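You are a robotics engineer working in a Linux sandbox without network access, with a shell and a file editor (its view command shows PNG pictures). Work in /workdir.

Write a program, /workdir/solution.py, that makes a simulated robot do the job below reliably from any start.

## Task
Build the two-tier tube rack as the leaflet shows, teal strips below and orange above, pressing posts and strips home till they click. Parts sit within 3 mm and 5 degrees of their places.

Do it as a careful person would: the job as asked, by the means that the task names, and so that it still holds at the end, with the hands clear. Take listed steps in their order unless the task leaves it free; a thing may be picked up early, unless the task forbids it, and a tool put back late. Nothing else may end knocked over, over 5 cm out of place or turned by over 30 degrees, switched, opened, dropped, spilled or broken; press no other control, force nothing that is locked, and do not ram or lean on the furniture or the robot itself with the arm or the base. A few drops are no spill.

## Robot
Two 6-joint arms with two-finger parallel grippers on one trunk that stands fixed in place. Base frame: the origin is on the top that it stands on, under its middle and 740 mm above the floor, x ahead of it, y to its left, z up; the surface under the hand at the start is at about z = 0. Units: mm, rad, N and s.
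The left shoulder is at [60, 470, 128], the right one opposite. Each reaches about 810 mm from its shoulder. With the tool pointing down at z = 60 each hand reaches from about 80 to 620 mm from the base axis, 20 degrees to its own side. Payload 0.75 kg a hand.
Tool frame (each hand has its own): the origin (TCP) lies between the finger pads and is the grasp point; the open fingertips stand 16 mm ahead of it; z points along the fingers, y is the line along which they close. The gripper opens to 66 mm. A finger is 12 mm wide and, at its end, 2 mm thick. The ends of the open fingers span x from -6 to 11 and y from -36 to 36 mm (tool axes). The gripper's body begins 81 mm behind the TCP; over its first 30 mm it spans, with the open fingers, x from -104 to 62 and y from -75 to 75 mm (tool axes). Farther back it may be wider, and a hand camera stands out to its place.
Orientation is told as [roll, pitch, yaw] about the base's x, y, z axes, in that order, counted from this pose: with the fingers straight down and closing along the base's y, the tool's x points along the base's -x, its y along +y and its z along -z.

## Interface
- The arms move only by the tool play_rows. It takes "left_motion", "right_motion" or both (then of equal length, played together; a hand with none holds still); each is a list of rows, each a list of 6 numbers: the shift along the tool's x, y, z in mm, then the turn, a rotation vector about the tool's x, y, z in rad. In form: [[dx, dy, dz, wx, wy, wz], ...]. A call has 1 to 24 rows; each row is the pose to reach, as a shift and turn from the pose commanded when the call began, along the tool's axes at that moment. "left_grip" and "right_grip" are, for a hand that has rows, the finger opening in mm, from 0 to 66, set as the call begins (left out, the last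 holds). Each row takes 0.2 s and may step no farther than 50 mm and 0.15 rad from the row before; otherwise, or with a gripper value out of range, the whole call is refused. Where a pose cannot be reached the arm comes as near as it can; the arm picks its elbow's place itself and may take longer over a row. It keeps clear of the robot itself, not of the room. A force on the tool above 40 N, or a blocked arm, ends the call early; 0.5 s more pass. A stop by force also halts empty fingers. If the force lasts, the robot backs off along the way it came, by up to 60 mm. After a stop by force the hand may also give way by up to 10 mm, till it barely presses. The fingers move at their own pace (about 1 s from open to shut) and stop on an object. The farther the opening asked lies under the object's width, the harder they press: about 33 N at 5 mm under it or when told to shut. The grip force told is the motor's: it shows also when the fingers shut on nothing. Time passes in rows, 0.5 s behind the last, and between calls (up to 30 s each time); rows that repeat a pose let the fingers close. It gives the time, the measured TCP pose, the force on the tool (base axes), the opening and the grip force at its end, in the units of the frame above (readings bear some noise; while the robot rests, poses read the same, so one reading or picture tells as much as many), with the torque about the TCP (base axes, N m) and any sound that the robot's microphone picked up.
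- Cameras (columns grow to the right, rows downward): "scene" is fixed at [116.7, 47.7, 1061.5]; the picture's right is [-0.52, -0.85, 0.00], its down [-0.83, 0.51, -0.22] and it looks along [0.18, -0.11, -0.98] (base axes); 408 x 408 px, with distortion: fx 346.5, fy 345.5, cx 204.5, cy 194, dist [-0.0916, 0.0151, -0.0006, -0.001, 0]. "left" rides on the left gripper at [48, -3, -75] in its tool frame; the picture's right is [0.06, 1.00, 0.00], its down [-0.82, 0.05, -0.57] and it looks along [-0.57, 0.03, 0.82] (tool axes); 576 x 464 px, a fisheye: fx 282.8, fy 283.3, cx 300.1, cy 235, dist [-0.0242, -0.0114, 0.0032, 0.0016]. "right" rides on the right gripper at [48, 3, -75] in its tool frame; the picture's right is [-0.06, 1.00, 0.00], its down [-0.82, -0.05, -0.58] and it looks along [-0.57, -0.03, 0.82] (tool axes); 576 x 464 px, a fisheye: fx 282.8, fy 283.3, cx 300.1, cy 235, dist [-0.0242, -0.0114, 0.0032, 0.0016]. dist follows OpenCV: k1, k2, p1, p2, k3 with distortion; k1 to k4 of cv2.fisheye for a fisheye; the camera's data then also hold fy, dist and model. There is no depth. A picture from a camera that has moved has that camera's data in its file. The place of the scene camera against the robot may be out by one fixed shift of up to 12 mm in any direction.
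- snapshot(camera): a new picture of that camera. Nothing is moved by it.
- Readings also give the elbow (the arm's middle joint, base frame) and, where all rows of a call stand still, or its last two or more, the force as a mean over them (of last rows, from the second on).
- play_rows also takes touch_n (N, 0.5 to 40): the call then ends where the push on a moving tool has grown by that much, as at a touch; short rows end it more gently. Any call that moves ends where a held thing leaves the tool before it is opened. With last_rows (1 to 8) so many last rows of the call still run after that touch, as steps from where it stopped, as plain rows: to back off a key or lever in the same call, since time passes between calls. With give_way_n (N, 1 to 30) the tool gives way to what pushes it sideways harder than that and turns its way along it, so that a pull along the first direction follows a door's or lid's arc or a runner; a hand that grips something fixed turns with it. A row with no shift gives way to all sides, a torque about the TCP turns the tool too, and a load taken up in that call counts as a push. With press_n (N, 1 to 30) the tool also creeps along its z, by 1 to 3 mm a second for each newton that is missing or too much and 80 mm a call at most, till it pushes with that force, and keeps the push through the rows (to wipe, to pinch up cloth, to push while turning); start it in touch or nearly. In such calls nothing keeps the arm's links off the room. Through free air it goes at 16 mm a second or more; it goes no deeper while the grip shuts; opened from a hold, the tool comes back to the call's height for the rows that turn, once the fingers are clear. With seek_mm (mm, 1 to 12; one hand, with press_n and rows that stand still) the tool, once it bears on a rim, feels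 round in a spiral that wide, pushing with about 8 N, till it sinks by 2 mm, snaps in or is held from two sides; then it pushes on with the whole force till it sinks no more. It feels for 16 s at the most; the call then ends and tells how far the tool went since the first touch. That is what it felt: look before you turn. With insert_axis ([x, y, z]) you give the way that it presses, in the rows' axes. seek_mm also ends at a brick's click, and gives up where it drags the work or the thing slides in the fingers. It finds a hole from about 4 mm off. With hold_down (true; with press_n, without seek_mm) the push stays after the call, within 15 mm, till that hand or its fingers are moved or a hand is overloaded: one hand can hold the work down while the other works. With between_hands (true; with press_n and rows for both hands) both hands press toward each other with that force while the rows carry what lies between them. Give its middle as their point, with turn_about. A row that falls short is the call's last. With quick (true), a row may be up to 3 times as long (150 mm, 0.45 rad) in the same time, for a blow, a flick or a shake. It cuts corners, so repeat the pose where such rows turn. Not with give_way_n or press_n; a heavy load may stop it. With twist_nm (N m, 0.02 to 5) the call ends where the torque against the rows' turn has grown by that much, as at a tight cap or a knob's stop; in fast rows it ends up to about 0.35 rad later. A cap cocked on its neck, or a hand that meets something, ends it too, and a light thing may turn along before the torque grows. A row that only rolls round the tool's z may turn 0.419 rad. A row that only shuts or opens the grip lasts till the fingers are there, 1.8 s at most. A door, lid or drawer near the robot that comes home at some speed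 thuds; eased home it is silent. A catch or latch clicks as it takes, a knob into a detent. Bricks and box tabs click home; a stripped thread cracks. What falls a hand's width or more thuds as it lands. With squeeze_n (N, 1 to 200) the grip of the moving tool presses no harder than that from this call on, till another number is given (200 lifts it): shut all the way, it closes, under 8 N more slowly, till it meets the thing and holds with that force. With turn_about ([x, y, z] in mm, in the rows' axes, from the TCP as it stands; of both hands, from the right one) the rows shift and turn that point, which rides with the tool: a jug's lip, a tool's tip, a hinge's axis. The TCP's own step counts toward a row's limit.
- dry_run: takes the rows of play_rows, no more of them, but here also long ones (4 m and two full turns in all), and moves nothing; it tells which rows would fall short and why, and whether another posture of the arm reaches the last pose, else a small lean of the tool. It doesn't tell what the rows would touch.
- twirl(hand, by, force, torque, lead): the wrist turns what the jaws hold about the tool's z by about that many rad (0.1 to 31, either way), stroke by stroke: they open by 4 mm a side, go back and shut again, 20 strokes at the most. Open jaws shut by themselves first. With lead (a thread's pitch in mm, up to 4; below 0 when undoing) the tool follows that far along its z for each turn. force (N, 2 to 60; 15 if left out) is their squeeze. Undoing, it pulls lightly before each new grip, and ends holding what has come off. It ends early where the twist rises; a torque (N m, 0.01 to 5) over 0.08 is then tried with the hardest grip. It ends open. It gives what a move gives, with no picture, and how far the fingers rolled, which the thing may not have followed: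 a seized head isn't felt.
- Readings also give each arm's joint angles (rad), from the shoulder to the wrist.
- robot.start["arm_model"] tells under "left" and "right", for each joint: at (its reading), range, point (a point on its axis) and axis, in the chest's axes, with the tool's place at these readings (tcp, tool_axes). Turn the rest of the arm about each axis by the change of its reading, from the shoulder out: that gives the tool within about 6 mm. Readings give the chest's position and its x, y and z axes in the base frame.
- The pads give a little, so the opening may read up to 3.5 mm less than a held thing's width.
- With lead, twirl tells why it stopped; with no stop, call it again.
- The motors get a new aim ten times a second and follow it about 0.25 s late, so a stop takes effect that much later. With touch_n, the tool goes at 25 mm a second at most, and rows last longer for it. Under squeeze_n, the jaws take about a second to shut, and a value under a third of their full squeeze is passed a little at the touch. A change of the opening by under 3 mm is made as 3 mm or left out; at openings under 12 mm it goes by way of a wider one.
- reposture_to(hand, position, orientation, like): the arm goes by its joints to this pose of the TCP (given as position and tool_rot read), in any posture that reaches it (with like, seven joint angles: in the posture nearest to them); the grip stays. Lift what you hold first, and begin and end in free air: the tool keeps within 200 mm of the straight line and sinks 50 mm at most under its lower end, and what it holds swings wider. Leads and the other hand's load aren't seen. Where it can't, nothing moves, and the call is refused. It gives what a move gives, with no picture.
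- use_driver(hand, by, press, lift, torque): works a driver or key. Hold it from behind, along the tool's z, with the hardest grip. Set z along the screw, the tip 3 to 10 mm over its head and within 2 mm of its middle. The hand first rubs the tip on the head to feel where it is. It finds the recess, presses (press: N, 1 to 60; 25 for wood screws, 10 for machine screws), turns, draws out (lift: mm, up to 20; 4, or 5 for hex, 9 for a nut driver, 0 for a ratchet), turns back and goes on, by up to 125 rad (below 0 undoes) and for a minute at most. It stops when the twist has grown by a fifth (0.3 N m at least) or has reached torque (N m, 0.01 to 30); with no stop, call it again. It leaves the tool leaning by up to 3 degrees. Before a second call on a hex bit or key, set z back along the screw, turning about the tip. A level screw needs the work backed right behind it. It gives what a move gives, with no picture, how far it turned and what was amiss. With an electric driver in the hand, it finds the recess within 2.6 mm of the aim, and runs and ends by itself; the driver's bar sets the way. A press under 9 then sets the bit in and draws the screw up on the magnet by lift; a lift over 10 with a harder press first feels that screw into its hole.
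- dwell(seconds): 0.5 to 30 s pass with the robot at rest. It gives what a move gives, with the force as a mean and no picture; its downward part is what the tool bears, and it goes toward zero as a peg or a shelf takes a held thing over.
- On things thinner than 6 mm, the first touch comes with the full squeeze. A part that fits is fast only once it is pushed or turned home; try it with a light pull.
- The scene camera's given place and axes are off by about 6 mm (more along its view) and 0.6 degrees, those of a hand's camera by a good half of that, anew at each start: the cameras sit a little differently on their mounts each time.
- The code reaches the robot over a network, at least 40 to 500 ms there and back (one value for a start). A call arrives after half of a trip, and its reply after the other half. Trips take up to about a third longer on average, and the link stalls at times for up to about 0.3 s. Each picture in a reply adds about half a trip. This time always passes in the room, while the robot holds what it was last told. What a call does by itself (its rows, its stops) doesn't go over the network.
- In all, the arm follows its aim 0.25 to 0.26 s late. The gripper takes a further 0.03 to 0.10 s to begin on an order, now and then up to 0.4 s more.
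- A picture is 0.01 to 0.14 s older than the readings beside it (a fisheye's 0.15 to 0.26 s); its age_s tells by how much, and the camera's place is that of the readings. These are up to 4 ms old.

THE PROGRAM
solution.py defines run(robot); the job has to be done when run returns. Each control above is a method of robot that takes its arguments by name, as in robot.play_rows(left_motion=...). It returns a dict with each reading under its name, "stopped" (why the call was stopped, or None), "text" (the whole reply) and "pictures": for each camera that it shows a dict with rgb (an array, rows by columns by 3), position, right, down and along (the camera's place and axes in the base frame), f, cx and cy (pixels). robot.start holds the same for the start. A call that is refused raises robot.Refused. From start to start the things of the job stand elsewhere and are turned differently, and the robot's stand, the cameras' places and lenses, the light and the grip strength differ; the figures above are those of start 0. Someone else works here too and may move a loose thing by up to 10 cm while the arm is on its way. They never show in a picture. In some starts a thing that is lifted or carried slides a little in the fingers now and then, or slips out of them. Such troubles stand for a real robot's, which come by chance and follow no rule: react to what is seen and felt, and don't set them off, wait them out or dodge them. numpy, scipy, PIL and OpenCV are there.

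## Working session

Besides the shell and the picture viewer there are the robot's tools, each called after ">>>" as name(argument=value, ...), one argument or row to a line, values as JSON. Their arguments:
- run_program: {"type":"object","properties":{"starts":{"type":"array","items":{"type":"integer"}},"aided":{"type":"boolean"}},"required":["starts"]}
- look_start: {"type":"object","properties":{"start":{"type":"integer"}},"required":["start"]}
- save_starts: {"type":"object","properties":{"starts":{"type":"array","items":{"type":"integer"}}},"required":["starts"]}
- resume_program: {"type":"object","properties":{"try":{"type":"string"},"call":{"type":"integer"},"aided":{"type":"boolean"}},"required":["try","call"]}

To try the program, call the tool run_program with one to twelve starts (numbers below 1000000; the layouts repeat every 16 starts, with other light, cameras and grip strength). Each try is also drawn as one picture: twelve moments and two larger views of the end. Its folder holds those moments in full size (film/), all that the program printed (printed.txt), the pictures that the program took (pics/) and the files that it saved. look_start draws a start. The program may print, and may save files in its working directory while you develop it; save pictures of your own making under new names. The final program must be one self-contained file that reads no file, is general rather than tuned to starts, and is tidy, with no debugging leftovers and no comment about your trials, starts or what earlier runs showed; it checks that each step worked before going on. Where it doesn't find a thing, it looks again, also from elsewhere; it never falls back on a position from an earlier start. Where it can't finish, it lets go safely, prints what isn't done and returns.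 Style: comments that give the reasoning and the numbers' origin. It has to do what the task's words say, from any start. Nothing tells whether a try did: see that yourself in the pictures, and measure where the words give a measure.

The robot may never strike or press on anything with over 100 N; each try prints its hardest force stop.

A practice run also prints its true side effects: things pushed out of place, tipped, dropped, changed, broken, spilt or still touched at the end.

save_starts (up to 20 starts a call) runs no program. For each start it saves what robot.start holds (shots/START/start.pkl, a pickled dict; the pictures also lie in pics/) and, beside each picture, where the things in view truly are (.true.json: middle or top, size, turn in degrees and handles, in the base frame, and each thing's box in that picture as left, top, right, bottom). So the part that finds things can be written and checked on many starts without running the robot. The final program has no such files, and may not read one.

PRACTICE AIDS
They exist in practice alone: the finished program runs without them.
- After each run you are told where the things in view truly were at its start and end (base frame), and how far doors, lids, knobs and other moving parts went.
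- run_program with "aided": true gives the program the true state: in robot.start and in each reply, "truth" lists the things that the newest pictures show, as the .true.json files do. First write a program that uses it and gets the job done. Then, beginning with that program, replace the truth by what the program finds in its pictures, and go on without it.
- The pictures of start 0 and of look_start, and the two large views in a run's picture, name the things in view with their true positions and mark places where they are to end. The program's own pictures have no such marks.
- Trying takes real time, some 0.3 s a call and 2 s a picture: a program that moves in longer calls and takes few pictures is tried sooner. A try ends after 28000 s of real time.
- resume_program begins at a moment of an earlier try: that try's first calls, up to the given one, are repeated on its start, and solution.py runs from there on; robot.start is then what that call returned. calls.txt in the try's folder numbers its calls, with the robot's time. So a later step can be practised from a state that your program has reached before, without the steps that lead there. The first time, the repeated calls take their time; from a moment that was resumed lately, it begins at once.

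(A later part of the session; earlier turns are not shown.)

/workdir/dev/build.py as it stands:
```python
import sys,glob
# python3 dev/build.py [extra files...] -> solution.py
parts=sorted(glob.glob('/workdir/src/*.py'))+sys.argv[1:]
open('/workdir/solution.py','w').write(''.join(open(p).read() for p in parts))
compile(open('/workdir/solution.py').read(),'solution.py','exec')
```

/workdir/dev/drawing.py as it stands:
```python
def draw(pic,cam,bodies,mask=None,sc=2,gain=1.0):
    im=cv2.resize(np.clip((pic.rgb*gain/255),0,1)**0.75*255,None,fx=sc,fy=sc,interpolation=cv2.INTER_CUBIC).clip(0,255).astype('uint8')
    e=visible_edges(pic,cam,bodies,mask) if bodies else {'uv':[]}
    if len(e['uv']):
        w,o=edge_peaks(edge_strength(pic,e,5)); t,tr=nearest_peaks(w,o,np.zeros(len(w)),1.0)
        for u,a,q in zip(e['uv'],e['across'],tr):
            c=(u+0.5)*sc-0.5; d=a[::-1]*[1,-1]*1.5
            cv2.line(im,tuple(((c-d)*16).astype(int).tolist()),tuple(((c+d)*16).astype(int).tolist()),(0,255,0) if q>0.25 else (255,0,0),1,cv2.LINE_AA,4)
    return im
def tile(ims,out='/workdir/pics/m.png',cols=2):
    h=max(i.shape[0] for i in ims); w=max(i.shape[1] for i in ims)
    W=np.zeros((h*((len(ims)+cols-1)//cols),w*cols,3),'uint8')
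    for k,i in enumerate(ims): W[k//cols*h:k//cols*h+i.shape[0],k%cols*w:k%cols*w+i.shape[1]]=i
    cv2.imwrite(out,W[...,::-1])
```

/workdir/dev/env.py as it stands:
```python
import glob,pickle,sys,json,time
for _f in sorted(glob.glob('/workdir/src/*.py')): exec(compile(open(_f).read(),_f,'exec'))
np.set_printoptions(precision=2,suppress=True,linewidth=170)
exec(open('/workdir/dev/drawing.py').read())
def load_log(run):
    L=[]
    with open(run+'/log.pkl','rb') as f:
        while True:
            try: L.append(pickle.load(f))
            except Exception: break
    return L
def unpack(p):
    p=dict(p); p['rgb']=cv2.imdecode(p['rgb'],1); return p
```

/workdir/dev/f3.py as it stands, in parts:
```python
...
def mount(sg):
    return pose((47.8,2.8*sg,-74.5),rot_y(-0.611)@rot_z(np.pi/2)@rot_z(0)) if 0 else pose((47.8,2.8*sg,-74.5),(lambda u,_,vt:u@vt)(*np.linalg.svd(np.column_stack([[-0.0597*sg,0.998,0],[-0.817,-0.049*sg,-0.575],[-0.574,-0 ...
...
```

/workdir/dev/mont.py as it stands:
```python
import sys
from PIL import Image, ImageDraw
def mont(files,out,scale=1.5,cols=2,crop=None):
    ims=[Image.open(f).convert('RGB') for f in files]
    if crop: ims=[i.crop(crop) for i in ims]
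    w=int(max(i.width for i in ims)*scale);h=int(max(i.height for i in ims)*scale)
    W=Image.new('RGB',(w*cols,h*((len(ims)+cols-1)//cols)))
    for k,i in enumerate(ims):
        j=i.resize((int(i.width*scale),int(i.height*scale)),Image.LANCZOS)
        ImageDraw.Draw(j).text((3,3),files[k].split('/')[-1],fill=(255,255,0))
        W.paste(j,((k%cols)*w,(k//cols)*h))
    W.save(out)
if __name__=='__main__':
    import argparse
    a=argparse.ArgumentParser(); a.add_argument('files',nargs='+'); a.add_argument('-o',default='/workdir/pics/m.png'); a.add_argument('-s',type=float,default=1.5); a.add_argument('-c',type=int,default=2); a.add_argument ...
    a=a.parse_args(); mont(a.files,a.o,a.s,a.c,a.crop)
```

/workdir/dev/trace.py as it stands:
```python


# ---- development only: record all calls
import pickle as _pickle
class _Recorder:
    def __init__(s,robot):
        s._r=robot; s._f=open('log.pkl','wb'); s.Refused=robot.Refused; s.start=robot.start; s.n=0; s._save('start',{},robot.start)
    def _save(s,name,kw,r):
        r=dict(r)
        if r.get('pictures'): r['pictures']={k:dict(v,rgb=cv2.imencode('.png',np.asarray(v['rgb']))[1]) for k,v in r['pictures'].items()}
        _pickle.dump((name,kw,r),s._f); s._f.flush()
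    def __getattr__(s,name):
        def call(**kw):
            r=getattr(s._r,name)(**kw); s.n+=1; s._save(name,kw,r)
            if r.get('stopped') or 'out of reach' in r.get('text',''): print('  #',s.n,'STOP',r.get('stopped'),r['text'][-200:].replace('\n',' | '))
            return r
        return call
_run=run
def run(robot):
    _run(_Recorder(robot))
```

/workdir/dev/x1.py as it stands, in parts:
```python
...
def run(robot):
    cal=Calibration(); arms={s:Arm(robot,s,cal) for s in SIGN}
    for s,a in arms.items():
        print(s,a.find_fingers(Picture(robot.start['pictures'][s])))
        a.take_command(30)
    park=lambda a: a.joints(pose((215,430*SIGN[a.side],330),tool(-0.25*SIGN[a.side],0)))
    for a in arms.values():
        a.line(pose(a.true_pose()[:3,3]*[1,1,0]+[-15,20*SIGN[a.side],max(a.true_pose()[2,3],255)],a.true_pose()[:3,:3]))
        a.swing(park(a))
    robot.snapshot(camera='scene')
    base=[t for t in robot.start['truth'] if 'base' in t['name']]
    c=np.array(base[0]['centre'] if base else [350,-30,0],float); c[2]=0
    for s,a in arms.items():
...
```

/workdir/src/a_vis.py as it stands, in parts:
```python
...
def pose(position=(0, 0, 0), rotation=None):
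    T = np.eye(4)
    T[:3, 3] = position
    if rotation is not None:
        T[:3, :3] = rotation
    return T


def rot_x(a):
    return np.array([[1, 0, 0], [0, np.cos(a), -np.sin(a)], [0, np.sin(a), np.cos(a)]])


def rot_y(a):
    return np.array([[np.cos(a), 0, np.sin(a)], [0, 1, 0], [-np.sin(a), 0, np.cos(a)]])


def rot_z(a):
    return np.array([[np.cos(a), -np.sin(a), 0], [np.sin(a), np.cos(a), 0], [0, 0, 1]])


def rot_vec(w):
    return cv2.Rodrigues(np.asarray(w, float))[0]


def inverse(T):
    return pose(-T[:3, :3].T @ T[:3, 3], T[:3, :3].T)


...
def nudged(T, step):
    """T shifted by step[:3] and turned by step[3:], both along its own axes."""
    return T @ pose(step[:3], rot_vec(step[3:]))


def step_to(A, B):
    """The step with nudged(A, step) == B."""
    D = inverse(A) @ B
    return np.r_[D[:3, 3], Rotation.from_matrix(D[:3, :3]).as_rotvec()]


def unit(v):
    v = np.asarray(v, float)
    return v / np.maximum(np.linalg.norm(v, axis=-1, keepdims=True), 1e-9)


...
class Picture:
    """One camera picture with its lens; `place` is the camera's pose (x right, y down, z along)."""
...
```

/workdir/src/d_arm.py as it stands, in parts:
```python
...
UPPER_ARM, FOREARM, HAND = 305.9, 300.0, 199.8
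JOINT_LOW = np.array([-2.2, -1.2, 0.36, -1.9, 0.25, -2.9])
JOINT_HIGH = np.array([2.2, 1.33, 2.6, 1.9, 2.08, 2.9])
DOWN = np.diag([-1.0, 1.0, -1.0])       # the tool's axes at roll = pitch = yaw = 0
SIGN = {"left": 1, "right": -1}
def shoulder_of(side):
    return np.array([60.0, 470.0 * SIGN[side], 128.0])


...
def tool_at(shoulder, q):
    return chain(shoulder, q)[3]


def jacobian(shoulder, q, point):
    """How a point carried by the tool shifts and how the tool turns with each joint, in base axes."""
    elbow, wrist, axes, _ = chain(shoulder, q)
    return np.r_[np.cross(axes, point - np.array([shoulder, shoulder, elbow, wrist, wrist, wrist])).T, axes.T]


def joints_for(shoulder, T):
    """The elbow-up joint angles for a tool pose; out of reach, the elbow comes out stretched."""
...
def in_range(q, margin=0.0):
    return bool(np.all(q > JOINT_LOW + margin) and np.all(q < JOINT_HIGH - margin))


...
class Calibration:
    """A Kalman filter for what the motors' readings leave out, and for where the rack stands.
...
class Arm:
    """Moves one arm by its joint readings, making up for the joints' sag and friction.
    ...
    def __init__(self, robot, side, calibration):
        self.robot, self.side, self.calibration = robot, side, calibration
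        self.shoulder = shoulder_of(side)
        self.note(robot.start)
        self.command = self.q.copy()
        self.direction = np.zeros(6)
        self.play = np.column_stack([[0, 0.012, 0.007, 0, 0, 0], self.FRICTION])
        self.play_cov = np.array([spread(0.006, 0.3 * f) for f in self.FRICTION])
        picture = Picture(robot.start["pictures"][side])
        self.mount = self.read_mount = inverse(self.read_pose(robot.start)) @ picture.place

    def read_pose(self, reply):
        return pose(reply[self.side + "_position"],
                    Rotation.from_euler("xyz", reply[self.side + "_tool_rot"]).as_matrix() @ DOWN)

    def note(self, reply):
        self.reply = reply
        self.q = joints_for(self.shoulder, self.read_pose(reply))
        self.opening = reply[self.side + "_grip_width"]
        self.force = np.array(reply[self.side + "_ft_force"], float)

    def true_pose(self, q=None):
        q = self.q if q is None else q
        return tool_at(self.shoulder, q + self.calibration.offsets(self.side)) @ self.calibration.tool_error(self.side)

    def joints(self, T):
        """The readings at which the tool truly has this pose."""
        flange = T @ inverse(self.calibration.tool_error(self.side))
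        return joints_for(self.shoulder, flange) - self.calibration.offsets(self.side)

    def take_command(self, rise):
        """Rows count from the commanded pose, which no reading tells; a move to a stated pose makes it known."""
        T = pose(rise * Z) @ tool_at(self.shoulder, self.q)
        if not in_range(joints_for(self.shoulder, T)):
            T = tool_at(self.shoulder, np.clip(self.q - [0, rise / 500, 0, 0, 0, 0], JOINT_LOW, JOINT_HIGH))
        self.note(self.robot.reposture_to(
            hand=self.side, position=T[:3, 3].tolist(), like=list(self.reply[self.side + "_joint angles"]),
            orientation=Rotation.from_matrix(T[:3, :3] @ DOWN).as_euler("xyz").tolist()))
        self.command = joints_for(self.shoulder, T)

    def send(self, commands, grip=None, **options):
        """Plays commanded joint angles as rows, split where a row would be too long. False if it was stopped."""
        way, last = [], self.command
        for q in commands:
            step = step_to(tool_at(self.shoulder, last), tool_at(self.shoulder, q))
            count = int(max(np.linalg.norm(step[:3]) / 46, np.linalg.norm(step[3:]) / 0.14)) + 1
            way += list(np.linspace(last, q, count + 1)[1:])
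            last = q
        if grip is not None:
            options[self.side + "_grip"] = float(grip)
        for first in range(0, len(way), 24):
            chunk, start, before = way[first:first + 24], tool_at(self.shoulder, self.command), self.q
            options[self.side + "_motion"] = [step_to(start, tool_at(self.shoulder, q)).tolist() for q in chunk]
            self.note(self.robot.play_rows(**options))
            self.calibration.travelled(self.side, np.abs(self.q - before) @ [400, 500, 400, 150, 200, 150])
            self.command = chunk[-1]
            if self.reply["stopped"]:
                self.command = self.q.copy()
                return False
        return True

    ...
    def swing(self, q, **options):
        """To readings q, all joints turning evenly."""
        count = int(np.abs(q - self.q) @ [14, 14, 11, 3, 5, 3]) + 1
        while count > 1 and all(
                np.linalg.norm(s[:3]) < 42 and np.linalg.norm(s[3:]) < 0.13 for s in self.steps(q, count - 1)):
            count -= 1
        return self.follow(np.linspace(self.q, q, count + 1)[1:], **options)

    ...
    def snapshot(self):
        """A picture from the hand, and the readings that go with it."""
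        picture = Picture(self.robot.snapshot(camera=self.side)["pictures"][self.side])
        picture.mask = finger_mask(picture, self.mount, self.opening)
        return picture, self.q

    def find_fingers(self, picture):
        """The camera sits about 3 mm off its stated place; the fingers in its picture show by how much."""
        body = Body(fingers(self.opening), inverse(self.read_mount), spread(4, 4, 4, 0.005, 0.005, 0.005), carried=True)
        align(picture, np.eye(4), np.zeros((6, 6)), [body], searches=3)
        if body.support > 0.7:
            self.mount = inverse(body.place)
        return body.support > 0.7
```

```bash
cd /workdir; head -c 2500 runs/007_start16/printed.txt; python3 - <<'E'
exec(open('/workdir/dev/env.py').read())
L=load_log('runs/007_start16')
for i,(n,kw,r) in enumerate(L[:28]):
    if n=='snapshot': continue
    print(i,n,len(kw.get('left_motion',[])),len(kw.get('right_motion',[])),np.array(r['left_position']),np.array(r['left_joint angles']),np.array(r['right_position']),'REACH' if 'out of reach' in r['text'] else '')
print(L[3][2]['text'])
E
```

```text
left True
right True
  # 4 STOP None 42] | right_elbow: [97.0, -441.9, 430.0] | left joints allow a turn about the tool's z of: [4.189, -1.92] | chest position: [0.1, -0.1, 127.8] | chest axes: [[1.0, 0.0, 0.0], [0.0, 1.0, 0.0], [0.0, 0.0, 1.0]]
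  # 8 STOP None 2] | right_elbow: [-58.0, -499.9, 409.2] | left joints allow a turn about the tool's z of: [4.014, -1.92] | chest position: [0.1, -0.1, 127.8] | chest axes: [[1.0, 0.0, 0.0], [0.0, 1.0, 0.0], [0.0, 0.0, 1.0]]
  # 10 STOP None ] | right_elbow: [-58.0, -499.9, 409.2] | left joints allow a turn about the tool's z of: [4.189, -1.745] | chest position: [0.1, -0.1, 127.8] | chest axes: [[1.0, 0.0, 0.0], [0.0, 1.0, 0.0], [0.0, 0.0, 1.0]]
  # 12 STOP None ] | right_elbow: [-58.0, -499.9, 409.2] | left joints allow a turn about the tool's z of: [4.189, -1.745] | chest position: [0.1, -0.1, 127.8] | chest axes: [[1.0, 0.0, 0.0], [0.0, 1.0, 0.0], [0.0, 0.0, 1.0]]
  # 14 STOP None ] | right_elbow: [-58.0, -499.9, 409.2] | left joints allow a turn about the tool's z of: [4.712, -1.222] | chest position: [0.1, -0.1, 127.8] | chest axes: [[1.0, 0.0, 0.0], [0.0, 1.0, 0.0], [0.0, 0.0, 1.0]]
  # 16 STOP None ] | right_elbow: [-58.0, -499.9, 409.2] | left joints allow a turn about the tool's z of: [4.712, -1.222] | chest position: [0.1, -0.1, 127.8] | chest axes: [[1.0, 0.0, 0.0], [0.0, 1.0, 0.0], [0.0, 0.0, 1.0]]
  # 18 STOP None ] | right_elbow: [-58.0, -499.9, 409.2] | left joints allow a turn about the tool's z of: [4.712, -1.222] | chest position: [0.1, -0.1, 127.8] | chest axes: [[1.0, 0.0, 0.0], [0.0, 1.0, 0.0], [0.0, 0.0, 1.0]]
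  # 20 STOP None ] | right_elbow: [-58.0, -499.9, 409.2] | left joints allow a turn about the tool's z of: [4.712, -1.222] | chest position: [0.1, -0.1, 127.8] | chest axes: [[1.0, 0.0, 0.0], [0.0, 1.0, 0.0], [0.0, 0.0, 1.0]]
  # 22 STOP None ] | right_elbow: [-58.0, -499.9, 409.2] | left joints allow a turn about the tool's z of: [4.538, -1.396] | chest position: [0.1, -0.1, 127.8] | chest axes: [[1.0, 0.0, 0.0], [0.0, 1.0, 0.0], [0.0, 0.0, 1.0]]
  # 24 STOP None ] | right_elbow: [-58.0, -499.9, 409.2] | left joints allow a turn about the tool's z of: [4.538, -1.396] | chest position: [0.1, -0.1, 127.8] | chest axes: [[1.0, 0.0, 0.0], [0.0, 1.0, 0.0], [0.0, 0.0, 1.0]]
  # 25 STOP None ] | right_elbow: [-58.0, -499.9, 409.2] | left joints allow a turn about the tool's z of: [4.538, -1.396] | chest position: [0.1, -0.1, 127.8] | chest axes: [[1.0, 0.0, 0.0], [0.0, 1.0, 0.0], [0.0, 0.0, 10 start 0 0 [287.4  -6.5 210.8] [1.13 0.79 0.   0.39 0.   1.98 1.12] [ 310.1 -281.5  326.2] 
1 reposture_to 0 0 [279.5  10.1 179. ] [1.13 0.76 0.   0.56 0.   1.98 1.12] [ 310.2 -281.6  326.2] 
2 reposture_to 0 0 [279.4  10.4 179. ] [1.13 0.76 0.   0.56 0.   1.98 1.12] [ 310.2 -281.4  350.4] 
3 play_rows 4 0 [263.5  32.9 247.3] [1.13 0.75 0.   0.35 0.01 2.21 1.12] [ 310.3 -281.3  350.7] 
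4 play_rows 14 0 [262.6  32.8 250.2] [1.14 0.74 0.   0.35 0.   2.2  1.13] [ 310.4 -281.3  350.8] REACH
5 play_rows 0 1 [262.5  32.8 250.3] [1.14 0.74 0.   0.35 0.   2.2  1.13] [ 296.  -302.   350.7] 
6 play_rows 0 4 [262.3  32.7 250.6] [1.14 0.74 0.   0.35 0.   2.2  1.13] [ 210.9 -429.8  331. ] 
8 play_rows 12 0 [267.7  34.7 249.3] [1.11 0.74 0.   0.36 0.04 2.2  1.13] [ 210.5 -430.2  330.7] REACH
10 play_rows 8 0 [276.6  39.2 247.8] [1.07 0.74 0.   0.37 0.12 2.19 1.29] [ 210.5 -430.2  330.6] REACH
12 play_rows 18 0 [274.9  39.6 253.1] [1.06 0.73 0.   0.37 0.14 2.2  1.29] [ 210.5 -430.3  330.5] REACH
14 play_rows 13 0 [253.4  40.7 284.3] [1.11 0.66 0.   0.37 0.12 2.2  1.82] [ 210.1 -430.2  330.2] REACH
16 play_rows 11 0 [253.1  41.9 289.2] [1.11 0.64 0.   0.38 0.11 2.19 1.79] [ 210.1 -430.3  330.2] REACH
18 play_rows 14 0 [251.3  41.3 289.4] [1.11 0.64 0.   0.39 0.12 2.19 1.8 ] [ 210.  -430.3  330.1] REACH
20 play_rows 15 0 [250.3  43.  291.3] [1.11 0.64 0.   0.38 0.12 2.2  1.8 ] [ 210.  -430.3  330. ] REACH
22 play_rows 13 0 [302.9  70.2 310.9] [0.96 0.63 0.   0.33 0.17 2.19 1.57] [ 210.  -430.3  330. ] REACH
24 play_rows 10 0 [303.6  68.9 307.9] [0.96 0.63 0.   0.35 0.17 2.18 1.57] [ 209.9 -430.4  329.9] REACH
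25 play_rows 8 0 [300.5  73.9 307.3] [0.96 0.61 0.   0.38 0.17 2.19 1.61] [ 209.9 -430.4  329.9] REACH
26 play_rows 7 0 [290.8  69.3 311.8] [0.97 0.6  0.   0.38 0.21 2.19 1.66] [ 209.9 -430.4  329.8] REACH
27 play_rows 9 0 [264.1  47.9 326.3] [1.01 0.62 0.   0.3  0.33 2.17 1.78] [ 209.9 -430.5  329.8] REACH
clock: 3.4
left_position: [263.5, 32.9, 247.3]
left_tool_rot: [0.147, 0.073, -0.005]
left_ft_force: [2.8, -3.5, -1.4]
left_torque: [-0.11, -0.03, 0.0]
left_grip_width: 66.0
left_grip_force: 0.0
left_joint angles: [1.134, 0.749, 0.0, 0.349, 0.005, 2.21, 1.124]
left_elbow: [165.0, 245.9, 307.0]
right_position: [310.3, -281.3, 350.7]
right_tool_rot: [-0.025, 0.032, 0.002]
right_ft_force: [-5.7, -4.3, -7.1]
right_torque: [0.03, -0.09, -0.05]
right_grip_width: 66.0
right_grip_force: 0.0
right_joint angles: [0.646, -0.042, 0.0, 1.201, 0.0, 2.023, 0.642]
right_elbow: [97.0, -441.9, 430.0]
left joints allow a turn about the tool's z of: [0.0, 0.0]
chest position: [0.1, -0.1, 127.8]
chest axes: [[1.0, 0.0, 0.0], [0.0, 1.0, 0.0], [0.0, 0.0, 1.0]]
```

```bash
cd /workdir; python3 - <<'E'
import re
s=open('src/d_arm.py').read()
a=s.index('    def take_command'); b=s.index('    def send')
s=s[:a]+'''    def take_command(self):
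        """Rows count from the commanded pose, which no reading tells; a move to a stated pose makes it known."""
        self.command = np.clip(self.q - self.play[:, 0], COMMAND_LOW, COMMAND_HIGH)
        T = tool_at(self.shoulder, self.command)
        self.note(self.robot.reposture_to(
            hand=self.side, position=T[:3, 3].tolist(), like=list(self.reply[self.side + "_joint angles"]),
            orientation=Rotation.from_matrix(T[:3, :3] @ DOWN).as_euler("xyz").tolist()))

'''+s[b:]
s=s.replace("        for q in commands:\n            step","        for q in np.clip(commands, COMMAND_LOW, COMMAND_HIGH):\n            step")
s=s.replace('''                self.command = self.q.copy()
                return False
''','''                self.command = self.q.copy()
                return False
            if "out of reach" in self.reply["text"]:
                self.take_command()
                return False
''')
s=s.replace("DOWN = np.diag","COMMAND_LOW, COMMAND_HIGH = JOINT_LOW - [0.1, 0.1, 0.16, 0.1, 0.15, 0.1], JOINT_HIGH + 0.08\nDOWN = np.diag")
open('src/d_arm.py','w').write(s)
s=open('dev/x1.py').read()
s=s.replace("take_command(30)","take_command()")
s=re.sub(r"        a.line\(pose\(a.true_pose.*\n","",s)
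open('dev/x1.py','w').write(s)
s=open('dev/trace.py').read()
s=s.replace("r['text'][-200:].replace('\\n',' | ')","[l for l in r['text'].split('\\n') if 'reach' in l or 'stop' in l]")
open('dev/trace.py','w').write(s)
E
python3 dev/build.py dev/x1.py dev/trace.py
```

```text
(no output)
```

>>> run_program(
  starts=[16],
  aided=true,
)

```text
start 16: the program ran to its end; ended at 78 s after 60 calls; force stops 0; side effects: none; picture: runs/008_start16/film.png
truly, at the start (base frame, mm): white rack base middle [405.0, -16.0, 20.0], turned 175.0 degrees; long bright tube middle [161.0, 139.0, 6.0], turned -90.0 degrees; long bright tube middle [580.0, 317.0, 20.0], turned 147.0 degrees; long bright tube middle [313.0, 252.0, 22.0], turned -89.0 degrees; long bright tube middle [344.0, 252.0, 22.0], turned -89.0 degrees; long bright tube middle [375.0, 253.0, 22.0], turned -89.0 degrees; long bright tube middle [254.0, -261.0, 22.0], turned -92.0 degrees; long bright tube middle [285.0, -262.0, 22.0], turned -92.0 degrees; long bright tube middle [316.0, -263.0, 22.0], turned -92.0 degrees; long bright tube middle [585.0, -353.0, 6.0], turned -84.0 degrees; long bright tube middle [151.0, -215.0, 6.0], turned -97.0 degrees; black side rail middle [431.0, 222.0, 17.0], turned 3.0 degrees; black side rail middle [430.0, -260.0, 17.0], turned 0.0 degrees; short bright post middle [256.0, -415.0, 71.0], turned 91.0 degrees; short bright post middle [302.0, -415.0, 71.0], turned 91.0 degrees; short bright post middle [347.0, -414.0, 71.0], turned 91.0 degrees
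truly, at the end (base frame, mm): white rack base middle [405.0, -16.0, 20.0], turned 175.0 degrees; long bright tube middle [161.0, 139.0, 6.0], turned -90.0 degrees; long bright tube middle [580.0, 317.0, 20.0], turned 147.0 degrees; long bright tube middle [313.0, 252.0, 22.0], turned -89.0 degrees; long bright tube middle [344.0, 252.0, 22.0], turned -89.0 degrees; long bright tube middle [375.0, 253.0, 22.0], turned -89.0 degrees; long bright tube middle [254.0, -261.0, 22.0], turned -92.0 degrees; long bright tube middle [285.0, -262.0, 22.0], turned -92.0 degrees; long bright tube middle [316.0, -263.0, 22.0], turned -92.0 degrees; long bright tube middle [585.0, -353.0, 6.0], turned -84.0 degrees; long bright tube middle [151.0, -215.0, 6.0], turned -97.0 degrees; black side rail middle [431.0, 222.0, 17.0], turned 3.0 degrees; black side rail middle [430.0, -260.0, 17.0], turned 0.0 degrees; short bright post middle [256.0, -415.0, 71.0], turned 91.0 degrees; short bright post middle [302.0, -415.0, 71.0], turned 91.0 degrees; short bright post middle [347.0, -414.0, 71.0], turned 91.0 degrees
left True
right True
left 0 0 [-1.9 -1.6 -2.5] [-6.8  2.4  5.4  0.7 -2.8 -1.8]
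left 0 1 [-0.6  0.3  1.1] [ 0.6 -0.6 -2.8 -2.1  5.6  0.6]
left 0 2 [-0.8  0.9  0.8] [ 0.3 -6.9  6.1 -0.  -3.5  0.3]
left 1 0 [0.3 0.7 1.7] [ 2.  -5.5  1.2 -0.1 -2.8  2. ]
left 1 1 [-0.2  0.5  1.6] [-0.5 -4.8  0.7  2.1 -0.8 -0.4]
left 1 2 [-0.3  0.1  0.5] [-0.3 -0.8 -0.6  0.   1.4 -2.3]
left 2 0 [-0.8 -1.7  0.8] [-2.2  0.8 -3.8 -5.   0.9 -0.4]
left 2 1 [-0.6 -0.1  0.1] [-1.4 -1.2  1.   0.   0.2  0.6]
left 2 2 [ 0.8 -0.2  0.4] [-0.9  0.1 -1.5  3.5 -2.1  1.2]
[[-0.1 12.8  9.4  0.3  0.3  1.2]
 [ 4.5  9.9  8.5  3.   1.4  3.7]]
right 0 0 [-0.3 -0.4 -0.2] [-2.8 -0.2  1.   4.9  1.3 -4.6]
right 0 1 [ 0.9 -0.6 -0.5] [-3.5  1.7 -0.5  1.4  0.2 -5.5]
right 0 2 [0.2 1.1 1. ] [ 0.9  2.4 -6.3  1.4  2.5 -1. ]
right 1 0 [-0.1 -0.9 -1. ] [-0.1  2.4  0.4 -2.7  4.4 -2.2]
right 1 1 [-0.8  0.6 -0.8] [-0.1  2.9 -1.   5.   3.   0.1]
right 1 2 [-0.5  0.3 -0.8] [-0.1  1.4  0.9  2.9  0.5  2. ]
right 2 0 [ 0.4 -0.7  0.4] [-1.3 -1.8  0.9 -1.5 -0.4  1.7]
right 2 1 [ 0.8 -0.   1.2] [-1.5 -1.9 -1.6 -0.1 -2.1 -4.5]
right 2 2 [ 0.1 -0.6 -0.5] [-0.6 -0.5  2.2 -1.4 -0.2 -4.6]
[[-1.5 14.2 11.2  1.9  2.4 -0.9]
 [ 5.3 10.4  8.3  0.9  2.6  4.3]]
```

```bash
cd /workdir; cat > dev/an2.py <<'E'
exec(open('/workdir/dev/env.py').read())
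L=load_log(sys.argv[1])
def rp(r,s): return pose(r[s+'_position'],Rotation.from_euler('xyz',r[s+'_tool_rot']).as_matrix()@DOWN)
def qj(r,s):
    j=np.array(r[s+'_joint angles']); sg=SIGN[s]; return np.array([-sg*j[0],j[1]+.1974,j[3]-.1974,sg*j[4],j[5],-sg*j[6]])
for s in SIGN:
    cmd=None; rows=[]; rest=[]; pics=[]
    for n,kw,r in L:
        if n=='snapshot':
            if s in r['pictures']: pics.append((inverse(rp(last,s))@Picture(unpack(r['pictures'][s])).place,inverse(tool_at(shoulder_of(s),qj(last,s)))@Picture(unpack(r['pictures'][s])).place))
            continue
        last=r
        if n=='reposture_to' and kw['hand']==s: cmd=pose(kw['position'],Rotation.from_euler('xyz',kw['orientation']).as_matrix()@DOWN)
        if s+'_motion' in kw:
            cmd=nudged(cmd,np.array(kw[s+'_motion'][-1])); S=shoulder_of(s); q=qj(r,s); J=jacobian(S,q,np.array(r[s+'_position']))
            tau=J.T@np.r_[r[s+'_ft_force'],np.array(r[s+'_torque'])*1e3]
            rows.append(np.r_[q-joints_for(S,cmd),tau,step_to(tool_at(S,q),rp(r,s)),q])
        else: rest.append(np.r_[r[s+'_position'],np.array(r[s+'_tool_rot'])*1e3,qj(r,s)*1e3])
    rows=np.array(rows); rest=np.array(rest)
    print(s,'rest noise',np.median(np.abs(np.diff(rest,axis=0)),0),'\n',rest[-8:])
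    print('pose - fk(joints)',(rows[:,12:18]*[1,1,1,1e3,1e3,1e3]).mean(0),(rows[:,12:18]*[1,1,1,1e3,1e3,1e3]).std(0))
    for k in (0,1):
        d=np.array([step_to(pics[0][k],p[k]) for p in pics])*[1,1,1,1e3,1e3,1e3]; print('cam vs',['pose','joints'][k],d.std(0))
    for j in range(6):
        c=np.polyfit(rows[:,j],rows[:,6+j],1); print(j,c,np.std(rows[:,6+j]-np.polyval(c,rows[:,j])),np.std(rows[:,6+j]))
    print(np.c_[rows[:,:6]*1e3,rows[:,6:12]/1e3].round(1))
E
python3 dev/an2.py runs/008_start16
```

```text
left rest noise [0.1  0.   0.05 0.   0.   0.   0.   0.   0.   0.   0.   0.  ] 
 [[ 210.1  428.9  331.2   -5.   -14.  -246.  -262.  -406.6 1558.6    5.  1976.   -16. ]
 [ 209.9  428.9  330.9   -5.   -14.  -246.  -262.  -406.6 1558.6    5.  1976.   -16. ]
 [ 209.9  428.9  330.9   -5.   -14.  -246.  -262.  -406.6 1558.6    5.  1976.   -16. ]
 [ 209.9  428.9  330.9   -5.   -14.  -246.  -262.  -406.6 1558.6    5.  1976.   -16. ]
 [ 209.9  428.9  330.9   -5.   -14.  -246.  -262.  -406.6 1558.6    5.  1976.   -16. ]
 [ 209.9  428.9  330.9   -5.   -14.  -246.  -262.  -406.6 1558.6    5.  1976.   -16. ]
 [ 209.9  428.9  330.9   -5.   -14.  -246.  -262.  -406.6 1558.6    5.  1976.   -16. ]
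 [ 209.8  428.9  330.9   -5.   -14.  -246.  -262.  -406.6 1558.6    5.  1976.   -16. ]]
pose - fk(joints) [ -5.99   0.11  -0.99   0.26 -32.2   -4.69] [13.75 11.76  2.08 59.39 69.27  9.95]
cam vs pose [0.25 0.28 0.18 0.84 1.04 1.1 ]
cam vs joints [ 9.9   7.28  7.99 82.13 67.58 43.13]
0 [27139.81    29.53] 238.51963739958802 282.2520162875948
1 [-41958.05   1025.19] 715.6280386612625 851.4224419841022
2 [214200.19  -2569.98] 1711.733620531905 2958.664240611393
3 [-237.69  -50.5 ] 192.60107182730343 194.02992455649104
4 [-16523.07   -338.53] 1999.8925922535846 2001.1229826575327
5 [10449.93  -118.93] 269.1989625335737 276.0756888903838
[[   0.1   10.6   -2.2   -0.2   -0.     1.6   -0.1   -0.1   -1.7   -0.2   -0.7   -0.1]
 [   3.3    4.1   29.1    1.8   -4.2    8.2   -0.1    1.4    3.8   -0.1    2.6    0. ]
 [   4.    11.3   18.2 -246.4    1.7    7.3    0.5    2.     4.4   -0.1    3.3   -0.7]
 [  -4.9   33.4    2.9  249.6   -1.7   -4.8   -0.1   -0.4   -3.4   -0.2   -2.8   -0.8]
 [  -4.9   33.4    2.9  249.6   -1.7   -3.8   -0.1   -0.6   -3.6   -0.2   -2.8   -0.8]
 [  -0.9   10.3   28.7 -128.2   -8.1    5.1    0.1    2.1    2.9   -0.1    2.    -0.1]
 [   2.    24.4   18.7  -59.   -11.1   -2.3   -0.1   -0.5   -2.9   -0.    -2.7    0.1]
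 [  -1.    10.3    6.3   -4.5    1.4    2.1    0.4   -0.4   -2.6    0.4   -1.3    0.1]
 [  -5.7   -3.9   35.5    0.8  -13.2    3.3   -0.3    1.2    3.2   -0.1    1.7    0.1]
 [   7.7   19.1    4.3    8.9   -2.1    7.8    0.1   -0.4   -2.9    0.1   -1.6    0.1]
 [   1.2   10.7   14.3   -6.9    3.    -1.7   -0.3    0.9    3.1   -0.2    1.9   -0.1]
 [  -3.6   30.1   -2.7    4.7   -1.    -2.2   -0.4   -0.3   -3.3   -0.2   -2.3   -0.1]
 [  -3.5   29.1   13.2    5.7    3.5   -1.3    0.2    1.3    0.9    0.1   -0.1   -0. ]
 [  -3.5   24.1    3.    -2.6   -0.5   -1.3   -0.3   -0.2   -3.1   -0.2   -2.1   -0. ]
 [   6.7   24.9    0.1   -2.6   -3.2    6.4    0.2   -0.    -2.5    0.1   -1.9    0.1]
 [   5.3    3.5   19.    -4.6   -2.9    4.8    0.4    0.7    2.7    0.1    1.5    0.1]
 [   5.3    4.3   17.     3.3   -1.3    4.8    0.5    0.6    2.9    0.4    1.7    0.1]
 [   5.3   25.2   -1.8   10.3   -1.9   -1.1    0.2   -0.1   -3.     0.1   -2.2   -0.1]
 [  -3.4   23.7    0.2   -2.6    3.3   -1.1   -0.3   -0.5   -2.9   -0.3   -1.7   -0.1]
 [  -4.2    3.3   16.1   -4.6    0.3   -1.1   -0.1    0.8    3.1   -0.2    1.8   -0.1]
 [ -17.     8.3   -1.3    6.3   -4.1  -18.9   -0.2   -0.4   -1.7   -0.3   -0.7   -0.1]]
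right rest noise [0. 0. 0. 0. 0. 0. 0. 0. 0. 0. 0. 0.] 
 [[ 209.9 -432.3  329.2    3.    -5.   250.   243.  -406.6 1565.6   -3.  1979.    -7. ]
 [ 209.9 -432.3  329.2    3.    -5.   250.   243.  -406.6 1565.6   -3.  1979.    -7. ]
 [ 209.9 -432.3  329.2    3.    -5.   250.   243.  -406.6 1565.6   -3.  1979.    -7. ]
 [ 209.9 -432.3  329.2    3.    -5.   250.   243.  -406.6 1565.6   -3.  1979.    -7. ]
 [ 209.9 -432.3  329.1    3.    -5.   250.   243.  -406.6 1565.6   -3.  1979.    -7. ]
 [ 209.9 -432.3  329.1    3.    -5.   250.   243.  -406.6 1565.6   -3.  1979.    -7. ]
 [ 209.8 -432.3  329.1    3.    -5.   250.   243.  -406.6 1565.6   -3.  1979.    -7. ]
 [ 209.8 -432.3  329.1    3.    -5.   250.   243.  -406.6 1565.6   -3.  1979.    -7. ]]
pose - fk(joints) [ -4.04  -1.22  -0.79   5.04 -22.7    3.12] [12.09  9.98  1.7  50.83 60.19 12.81]
cam vs pose [0.21 0.15 0.17 0.86 0.92 0.61]
cam vs joints [10.09  7.39  8.38 83.34 64.43 49.86]
0 [37511.52   -20.18] 161.43680276656642 247.68174091916825
1 [-4363.59   473.33] 807.0914637607918 808.3072388366613
2 [230477.22  -1962.  ] 1168.4384375883137 2367.535381727554
3 [147.39 -10.33] 167.7770864975794 168.22579175896843
4 [-160725.63     216.31] 1477.752752924291 1621.5766006721046
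5 [8530.63   50.96] 168.81968618849814 174.6938381426002
[[  -2.1    9.6   -0.2   -5.    -3.    -1.6    0.1   -0.1   -1.4    0.1   -0.8    0.1]
 [  -2.1    2.2   26.7   11.5   -4.3    0.7   -0.4    0.1    2.1   -0.2    1.7   -0. ]
 [  -5.2    3.    28.6  236.9   -9.4   -6.3   -0.5    1.5    3.7    0.     2.4    0.4]
 [   4.7   33.1    0.4 -251.     4.1    1.8    0.1    0.4   -1.5    0.1   -1.4    0.5]
 [   4.7    8.1   18.2  140.    -4.4   -2.8    0.4    1.7    3.5    0.3    3.1    0.2]
 [  -0.5   27.2    3.2   -4.4    3.9    1.4   -0.1   -0.7   -3.5   -0.1   -2.7    0.1]
 [   7.6   10.9    5.    16.4    1.7    6.3    0.2    0.1   -2.     0.2   -1.4    0.1]
 [  -3.5    6.6   14.2  -10.3    5.2   -5.5   -0.3    0.8    2.8   -0.2    1.7   -0.1]
 [  -7.4   20.     3.3    2.3    2.4  -11.7   -0.2   -0.3   -2.6   -0.2   -1.4   -0.1]
 [   6.9    5.4   16.6   12.2    2.4   13.5    0.2    0.9    2.8    0.2    1.6    0.1]
 [   3.9    5.    16.   -13.3   -2.3    5.9    0.2    0.8    3.     0.1    1.6    0.1]
 [  -6.3    7.    14.6   -2.3    4.2   -3.3   -0.4    0.5    3.1   -0.2    2.    -0.1]
 [  -5.    22.5   11.6   -1.5    6.2   -2.1    0.1    1.2    2.     0.     0.7   -0.1]
 [  -4.8   26.1    0.4    3.9    0.8   -2.9   -0.4   -0.2   -2.7   -0.2   -2.    -0.1]
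 [  -4.8   27.3    0.4   -7.2    5.7   -1.9   -0.2   -0.    -2.    -0.1   -1.4   -0. ]
 [  -4.8   27.3    2.7   -0.8    4.1   -0.9   -0.1    0.8   -0.9   -0.    -1.2    0. ]
 [  -6.1   27.3   17.2    3.5    1.1   -2.1   -0.3    1.9    1.    -0.2   -0.4   -0.1]
 [  -6.6    5.4   15.7    1.1   -0.9    2.6   -0.1    0.6    1.5   -0.     0.9    0.1]
 [  -7.9    5.3    1.9    1.1   -1.2   -5.7   -0.1   -1.4   -1.1   -0.1   -0.1   -0.2]
 [   4.3   10.2    0.8    4.5   -5.2    2.8    0.2   -0.4   -1.5    0.3   -0.5    0.1]]
```

```bash
cd /workdir; sed -i 's/j\[3\]-.1974,sg\*j\[4\]/j[3]-.1974,-sg*j[4]/' dev/an2.py; python3 dev/an2.py runs/008_start16 | grep -E "pose -|cam vs|^[0-5] "; python3 dev/an2.py runs/008_start16 | tail -14 | cut -c1-50; ls runs/008_start16/pics/*.png | tr '\n' ' '; python3 dev/mont.py $(ls runs/008_start16/pics/*left.png | tail -5) $(ls runs/008_start16/pics/*right.png | tail -5) $(ls runs/008_start16/pics/*scene.png | tail -1) -s 0.85 -c 4
```

```text
pose - fk(joints) [ 0.24  0.21 -0.07 -0.47 -0.65 -0.98] [0.24 0.28 0.29 0.84 0.84 0.96]
cam vs pose [0.25 0.28 0.18 0.84 1.04 1.1 ]
cam vs joints [0.14 0.32 0.25 1.19 0.88 0.74]
0 [27139.81    29.53] 238.51963739958802 282.2520162875948
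1 [-41958.05   1025.19] 715.6280386612625 851.4224419841022
2 [214200.19  -2569.98] 1711.733620531905 2958.664240611393
3 [6604.9   -48.42] 192.96905747755218 194.02992455649104
4 [-15984.84   -343.79] 2019.3480471483233 2020.4885176301166
5 [10507.04    -5.45] 61.49365779335563 87.01877353111975
pose - fk(joints) [ 0.34 -0.2  -0.12  0.06 -0.59  0.7 ] [0.19 0.3  0.32 0.95 1.02 1.13]
cam vs pose [0.21 0.15 0.17 0.86 0.92 0.61]
cam vs joints [0.3  0.25 0.29 1.51 0.95 1.07]
0 [37511.52   -20.18] 161.43680276656642 247.68174091916825
1 [-4363.59   473.33] 807.0914637607918 808.3072388366613
2 [230477.22  -1962.  ] 1168.4384375883137 2367.535381727554
3 [-18616.98     14.37] 162.50017421979328 168.22579175896843
4 [-162775.89     217.03] 1482.6802540725678 1629.5837388545253
5 [14192.49   -11.57] 72.96207630987762 104.444863648289
 [  7.6  10.9   5.   -1.6   1.7   6.3   0.2   0.1 
 [ -3.5   6.6  14.2  -0.3   5.2  -5.5  -0.3   0.8 
 [ -7.4  20.    3.3   6.3   2.4 -11.7  -0.2  -0.3 
 [  6.9   5.4  16.6  -1.8   2.4  13.5   0.2   0.9 
 [  3.9   5.   16.    0.7  -2.3   5.9   0.2   0.8 
 [ -6.3   7.   14.6   1.7   4.2  -3.3  -0.4   0.5 
 [ -5.   22.5  11.6   2.5   6.2  -2.1   0.1   1.2 
 [ -4.8  26.1   0.4  -0.1   0.8  -2.9  -0.4  -0.2 
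 [ -4.8  27.3   0.4   2.8   5.7  -1.9  -0.2  -0.  
 [ -4.8  27.3   2.7   5.2   4.1  -0.9  -0.1   0.8 
 [ -6.1  27.3  17.2   3.5   1.1  -2.1  -0.3   1.9 
 [ -6.6   5.4  15.7   1.1  -0.9   2.6  -0.1   0.6 
 [ -7.9   5.3   1.9   1.1  -1.2  -5.7  -0.1  -1.4 
 [  4.3  10.2   0.8  -1.5  -5.2   2.8   0.2  -0.4 
runs/008_start16/pics/000_left.png runs/008_start16/pics/000_right.png runs/008_start16/pics/000_scene.png runs/008_start16/pics/006_scene.png runs/008_start16/pics/008_left.png runs/008_start16/pics/011_left.png runs/008_start16/pics/015_left.png runs/008_start16/pics/017_left.png runs/008_start16/pics/020_left.png runs/008_start16/pics/022_left.png runs/008_start16/pics/024_left.png runs/008_start16/pics/027_left.png runs/008_start16/pics/042_right.png runs/008_start16/pics/045_right.png runs/008_start16/pics/048_right.png runs/008_start16/pics/050_right.png runs/008_start16/pics/053_right.png runs/008_start16/pics/055_right.png runs/008_start16/pics/057_right.png runs/008_start16/pics/060_right.png 
```

View /workdir/pics/m.png

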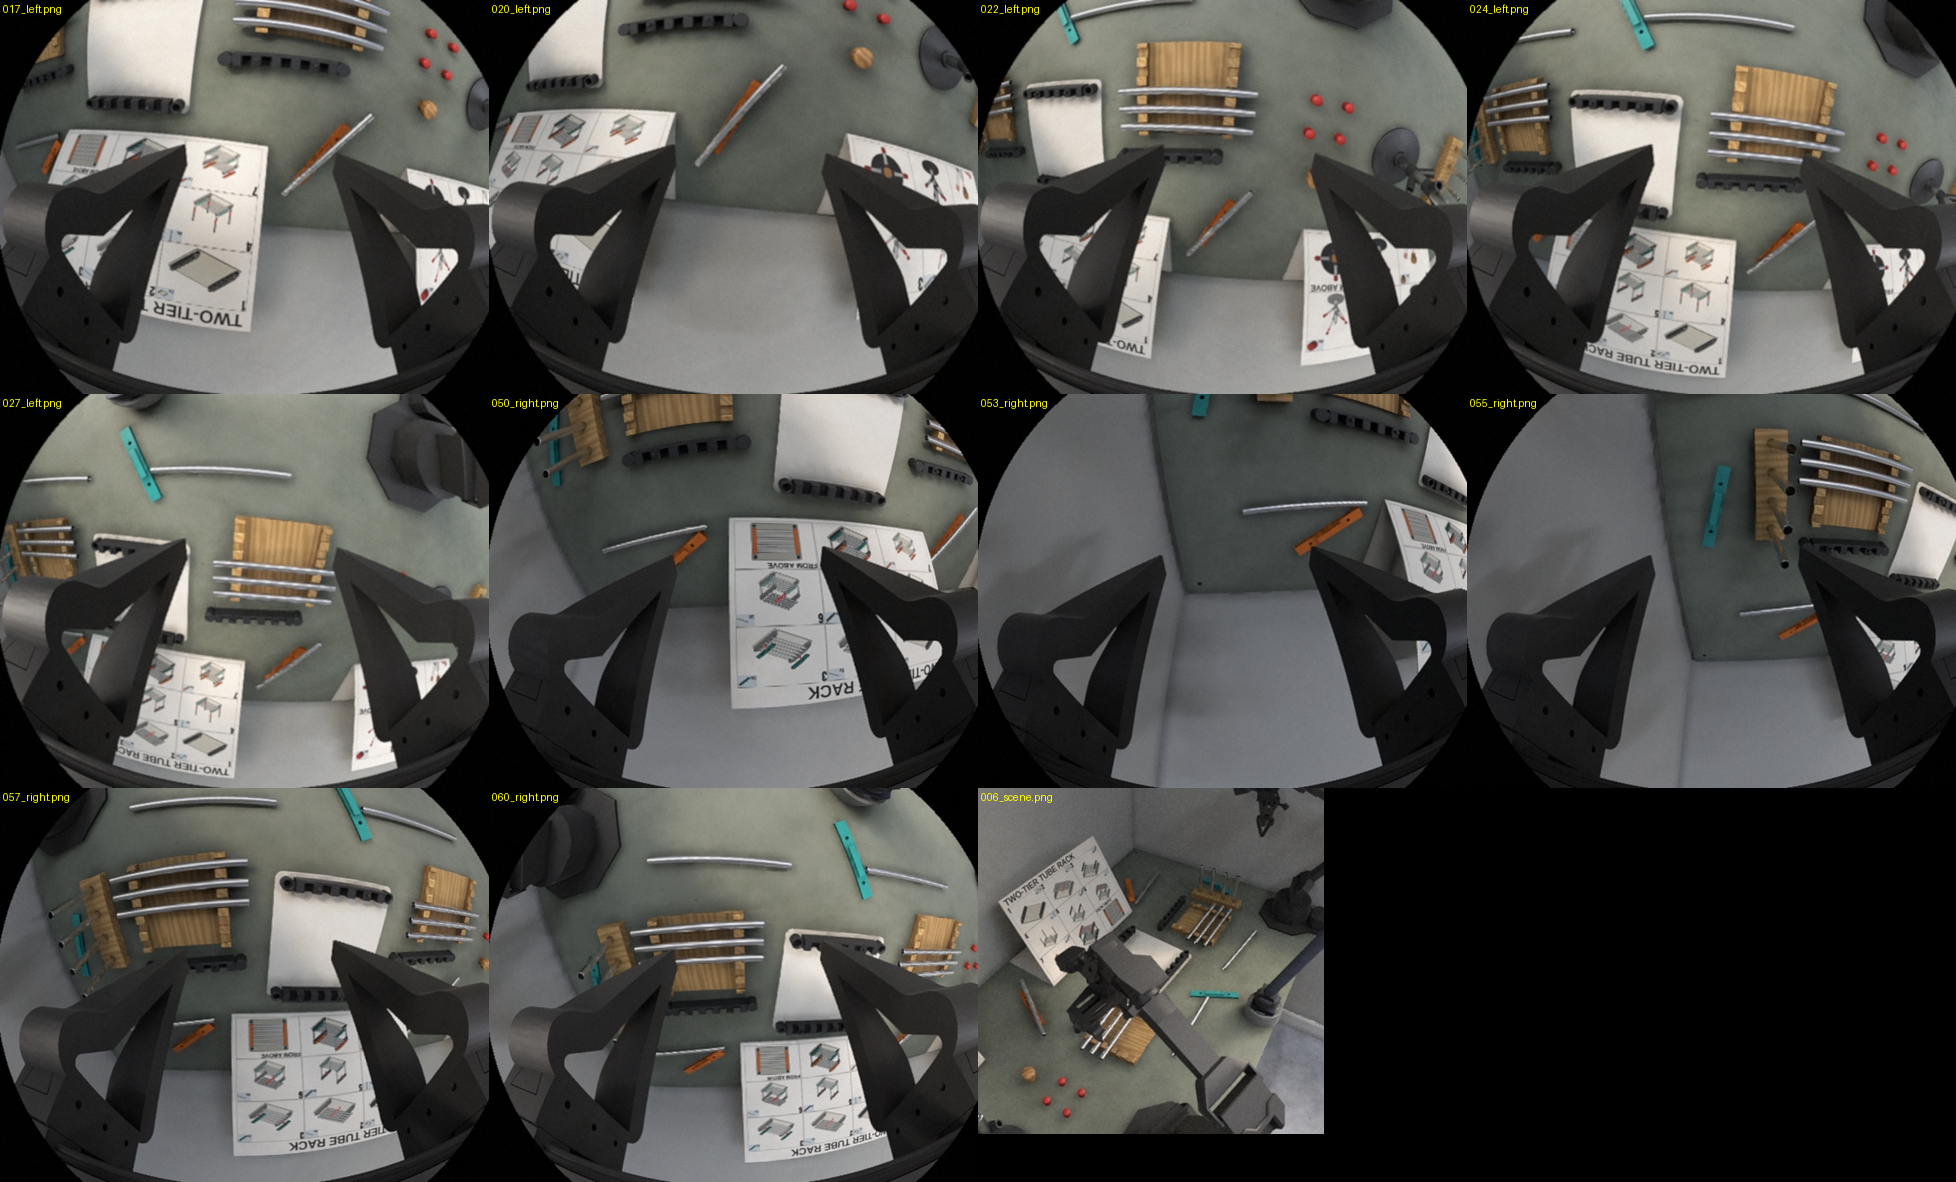

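```bash
cd /workdir; python3 - <<'E'
s=open('src/d_arm.py').read()
s=s.replace('''        self.q = joints_for(self.shoulder, self.read_pose(reply))
''','''        # The pose and the joint angles are read with noise of their own, about 0.2 mm each: take the mean.
        k, angles = -SIGN[self.side], np.array(reply[self.side + "_joint angles"])[[0, 1, 3, 4, 5, 6]]
        by_angles = angles * [k, 1, 1, k, 1, k] + [0, ARM_KINK, -ARM_KINK, 0, 0, 0]
        by_pose = joints_for(self.shoulder, self.read_pose(reply))
        self.q = (by_angles + by_pose) / 2 if np.abs(by_pose - by_angles).max() < 0.02 else by_angles
''')
s=s.replace("JOINT_LOW = np","ARM_KINK = 0.1974       # the upper arm is L-shaped: its chord leans this much at a reading of 0\nJOINT_LOW = np",1)
open('src/d_arm.py','w').write(s)
E
cat > dev/x1.py <<'E'

def tool(az,tilt,roll=0): return rot_z(az)@rot_y(-tilt)@rot_x(roll)@DOWN
def view(a,target,az,dist):
    target=np.r_[target[:2],0.]; u=unit((target-a.shoulder)*[1,1,0]); best=None
    for lean in np.arange(0.0,0.9,0.06):
        R=rot_vec(lean*np.cross(u,Z))@tool(az,0.05)
        T=pose(target-dist*R@[-0.17,0,0.985]-R@a.mount[:3,3],R)
        if in_range(a.joints(T)): return a.joints(T)
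    print('no view',target,az)
def run(robot):
    cal=Calibration(); arms={s:Arm(robot,s,cal) for s in SIGN}
    for s,a in arms.items():
        a.find_fingers(Picture(robot.start['pictures'][s])); a.take_command()
    park=lambda a: a.joints(pose((215,430*SIGN[a.side],330),tool(-0.25*SIGN[a.side],0)))
    for a in arms.values(): a.swing(park(a))
    base=[t for t in robot.start['truth'] if 'base' in t['name']]
    c=np.array(base[0]['centre'] if base else [350,-30,0],float); c[2]=0
    for s,a in arms.items():
        k=SIGN[s]
        d=c-a.shoulder; az=np.arctan2(d[1],d[0])
        V=[((350,-30),-1.0*k,420),(c,az+0.9*k,290),(c,az-0.9*k,290),((370,80*k),-1.57*k,400),((370,330*k),-1.57*k,400),((170,230*k),0,400),((350,230*k),0,400),((540,230*k),0,400)]
        if k<0: V+=[((520,-440),0,400),((400,-540),-1.57,400),((250,-440),0,400)]
        for t,z,dist in V:
            q=view(a,t,z,dist)
            if q is not None: a.swing(q,hold=1); a.snapshot()
        a.swing(park(a))
E
python3 dev/build.py dev/x1.py dev/trace.py; python3 - <<'E'
exec(open('/workdir/dev/env.py').read()); exec(open('/workdir/dev/x1.py').read())
d=pickle.load(open('/workdir/shots/0/start.pkl','rb'))
class R: start=d
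cal=Calibration()
for s in SIGN:
    a=Arm(R,s,cal); k=SIGN[s]; c=np.array([420,-97,0.]); dd=c-a.shoulder; az=np.arctan2(dd[1],dd[0])
    V=[((350,-30),-1.0*k,420),(c,az+0.9*k,290),(c,az-0.9*k,290),((370,80*k),-1.57*k,400),((370,330*k),-1.57*k,400),((170,230*k),0,400),((350,230*k),0,400),((540,230*k),0,400)]
    if k<0: V+=[((520,-440),0,400),((400,-540),-1.57,400),((250,-440),0,400)]
    for t,z,dist in V:
        q=view(a,t,z,dist)
        if q is not None: T=a.true_pose(q); print(s,t,q,T[:3,3].round(),np.degrees(np.arccos(-T[2,2])).round())
E
```

```text
left (350, -30) [-1.05  0.56  0.55  0.    1.8  -0.04] [300.  57. 325.] 13.0
left [420. -97.   0.] [-1.04  0.93  0.38  0.05  1.5  -0.93] [375. -41. 199.] 19.0
left [420. -97.   0.] [-0.97  0.8   0.65 -0.06  1.31  0.95] [387. -24. 195.] 23.0
left (370, 80) [-0.83  0.56  0.58 -0.04  1.91  0.73] [360. 131. 316.] 6.0
left (370, 330) [-0.29  0.13  1.15 -0.05  1.85  1.27] [372. 367. 318.] 3.0
left (170, 230) [-1.31 -0.14  1.41  0.05  1.85 -1.3 ] [133. 232. 318.] 3.0
left (350, 230) [-0.77  0.18  1.09  0.04  1.83 -0.76] [313. 232. 318.] 3.0
left (540, 230) [-0.51  0.54  0.63  0.03  1.81 -0.5 ] [470. 249. 312.] 10.0
right (350, -30) [ 0.98  0.48  0.66  0.    1.84 -0.02] [ 308. -100.  330.] 10.0
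right [420. -97.   0.] [ 0.83  0.75  0.63 -0.04  1.74  0.92] [407. -99. 211.] 3.0
right [420. -97.   0.] [ 0.76  0.77  0.58  0.04  1.75 -0.93] [ 425. -109.  211.] 3.0
right (370, -80) [ 0.83  0.56  0.58  0.04  1.91 -0.73] [ 361. -132.  316.] 6.0
right (370, -330) [ 0.29  0.13  1.15  0.05  1.85 -1.27] [ 373. -367.  318.] 3.0
right (170, -230) [ 1.31 -0.14  1.42 -0.05  1.85  1.3 ] [ 133. -233.  318.] 3.0
right (350, -230) [ 0.77  0.17  1.1  -0.04  1.83  0.76] [ 313. -233.  318.] 3.0
right (540, -230) [ 0.51  0.54  0.63 -0.03  1.81  0.5 ] [ 469. -250.  312.] 10.0
right (520, -440) [ 0.07  0.47  0.71 -0.    1.92  0.06] [ 483. -443.  318.] 3.0
right (400, -540) [-0.07  0.17  1.11 -0.05  1.86  1.49] [ 397. -503.  318.] 3.0
right (250, -440) [ 0.19 -0.45  1.63 -0.01  1.91  0.18] [ 213. -443.  318.] 3.0
```

```bash
cd /workdir; sed -i 's/((400,-540),-1.57,400)/((400,-470),-1.57,400)/' dev/x1.py; python3 dev/build.py dev/x1.py dev/trace.py
```

```text
(no output)
```

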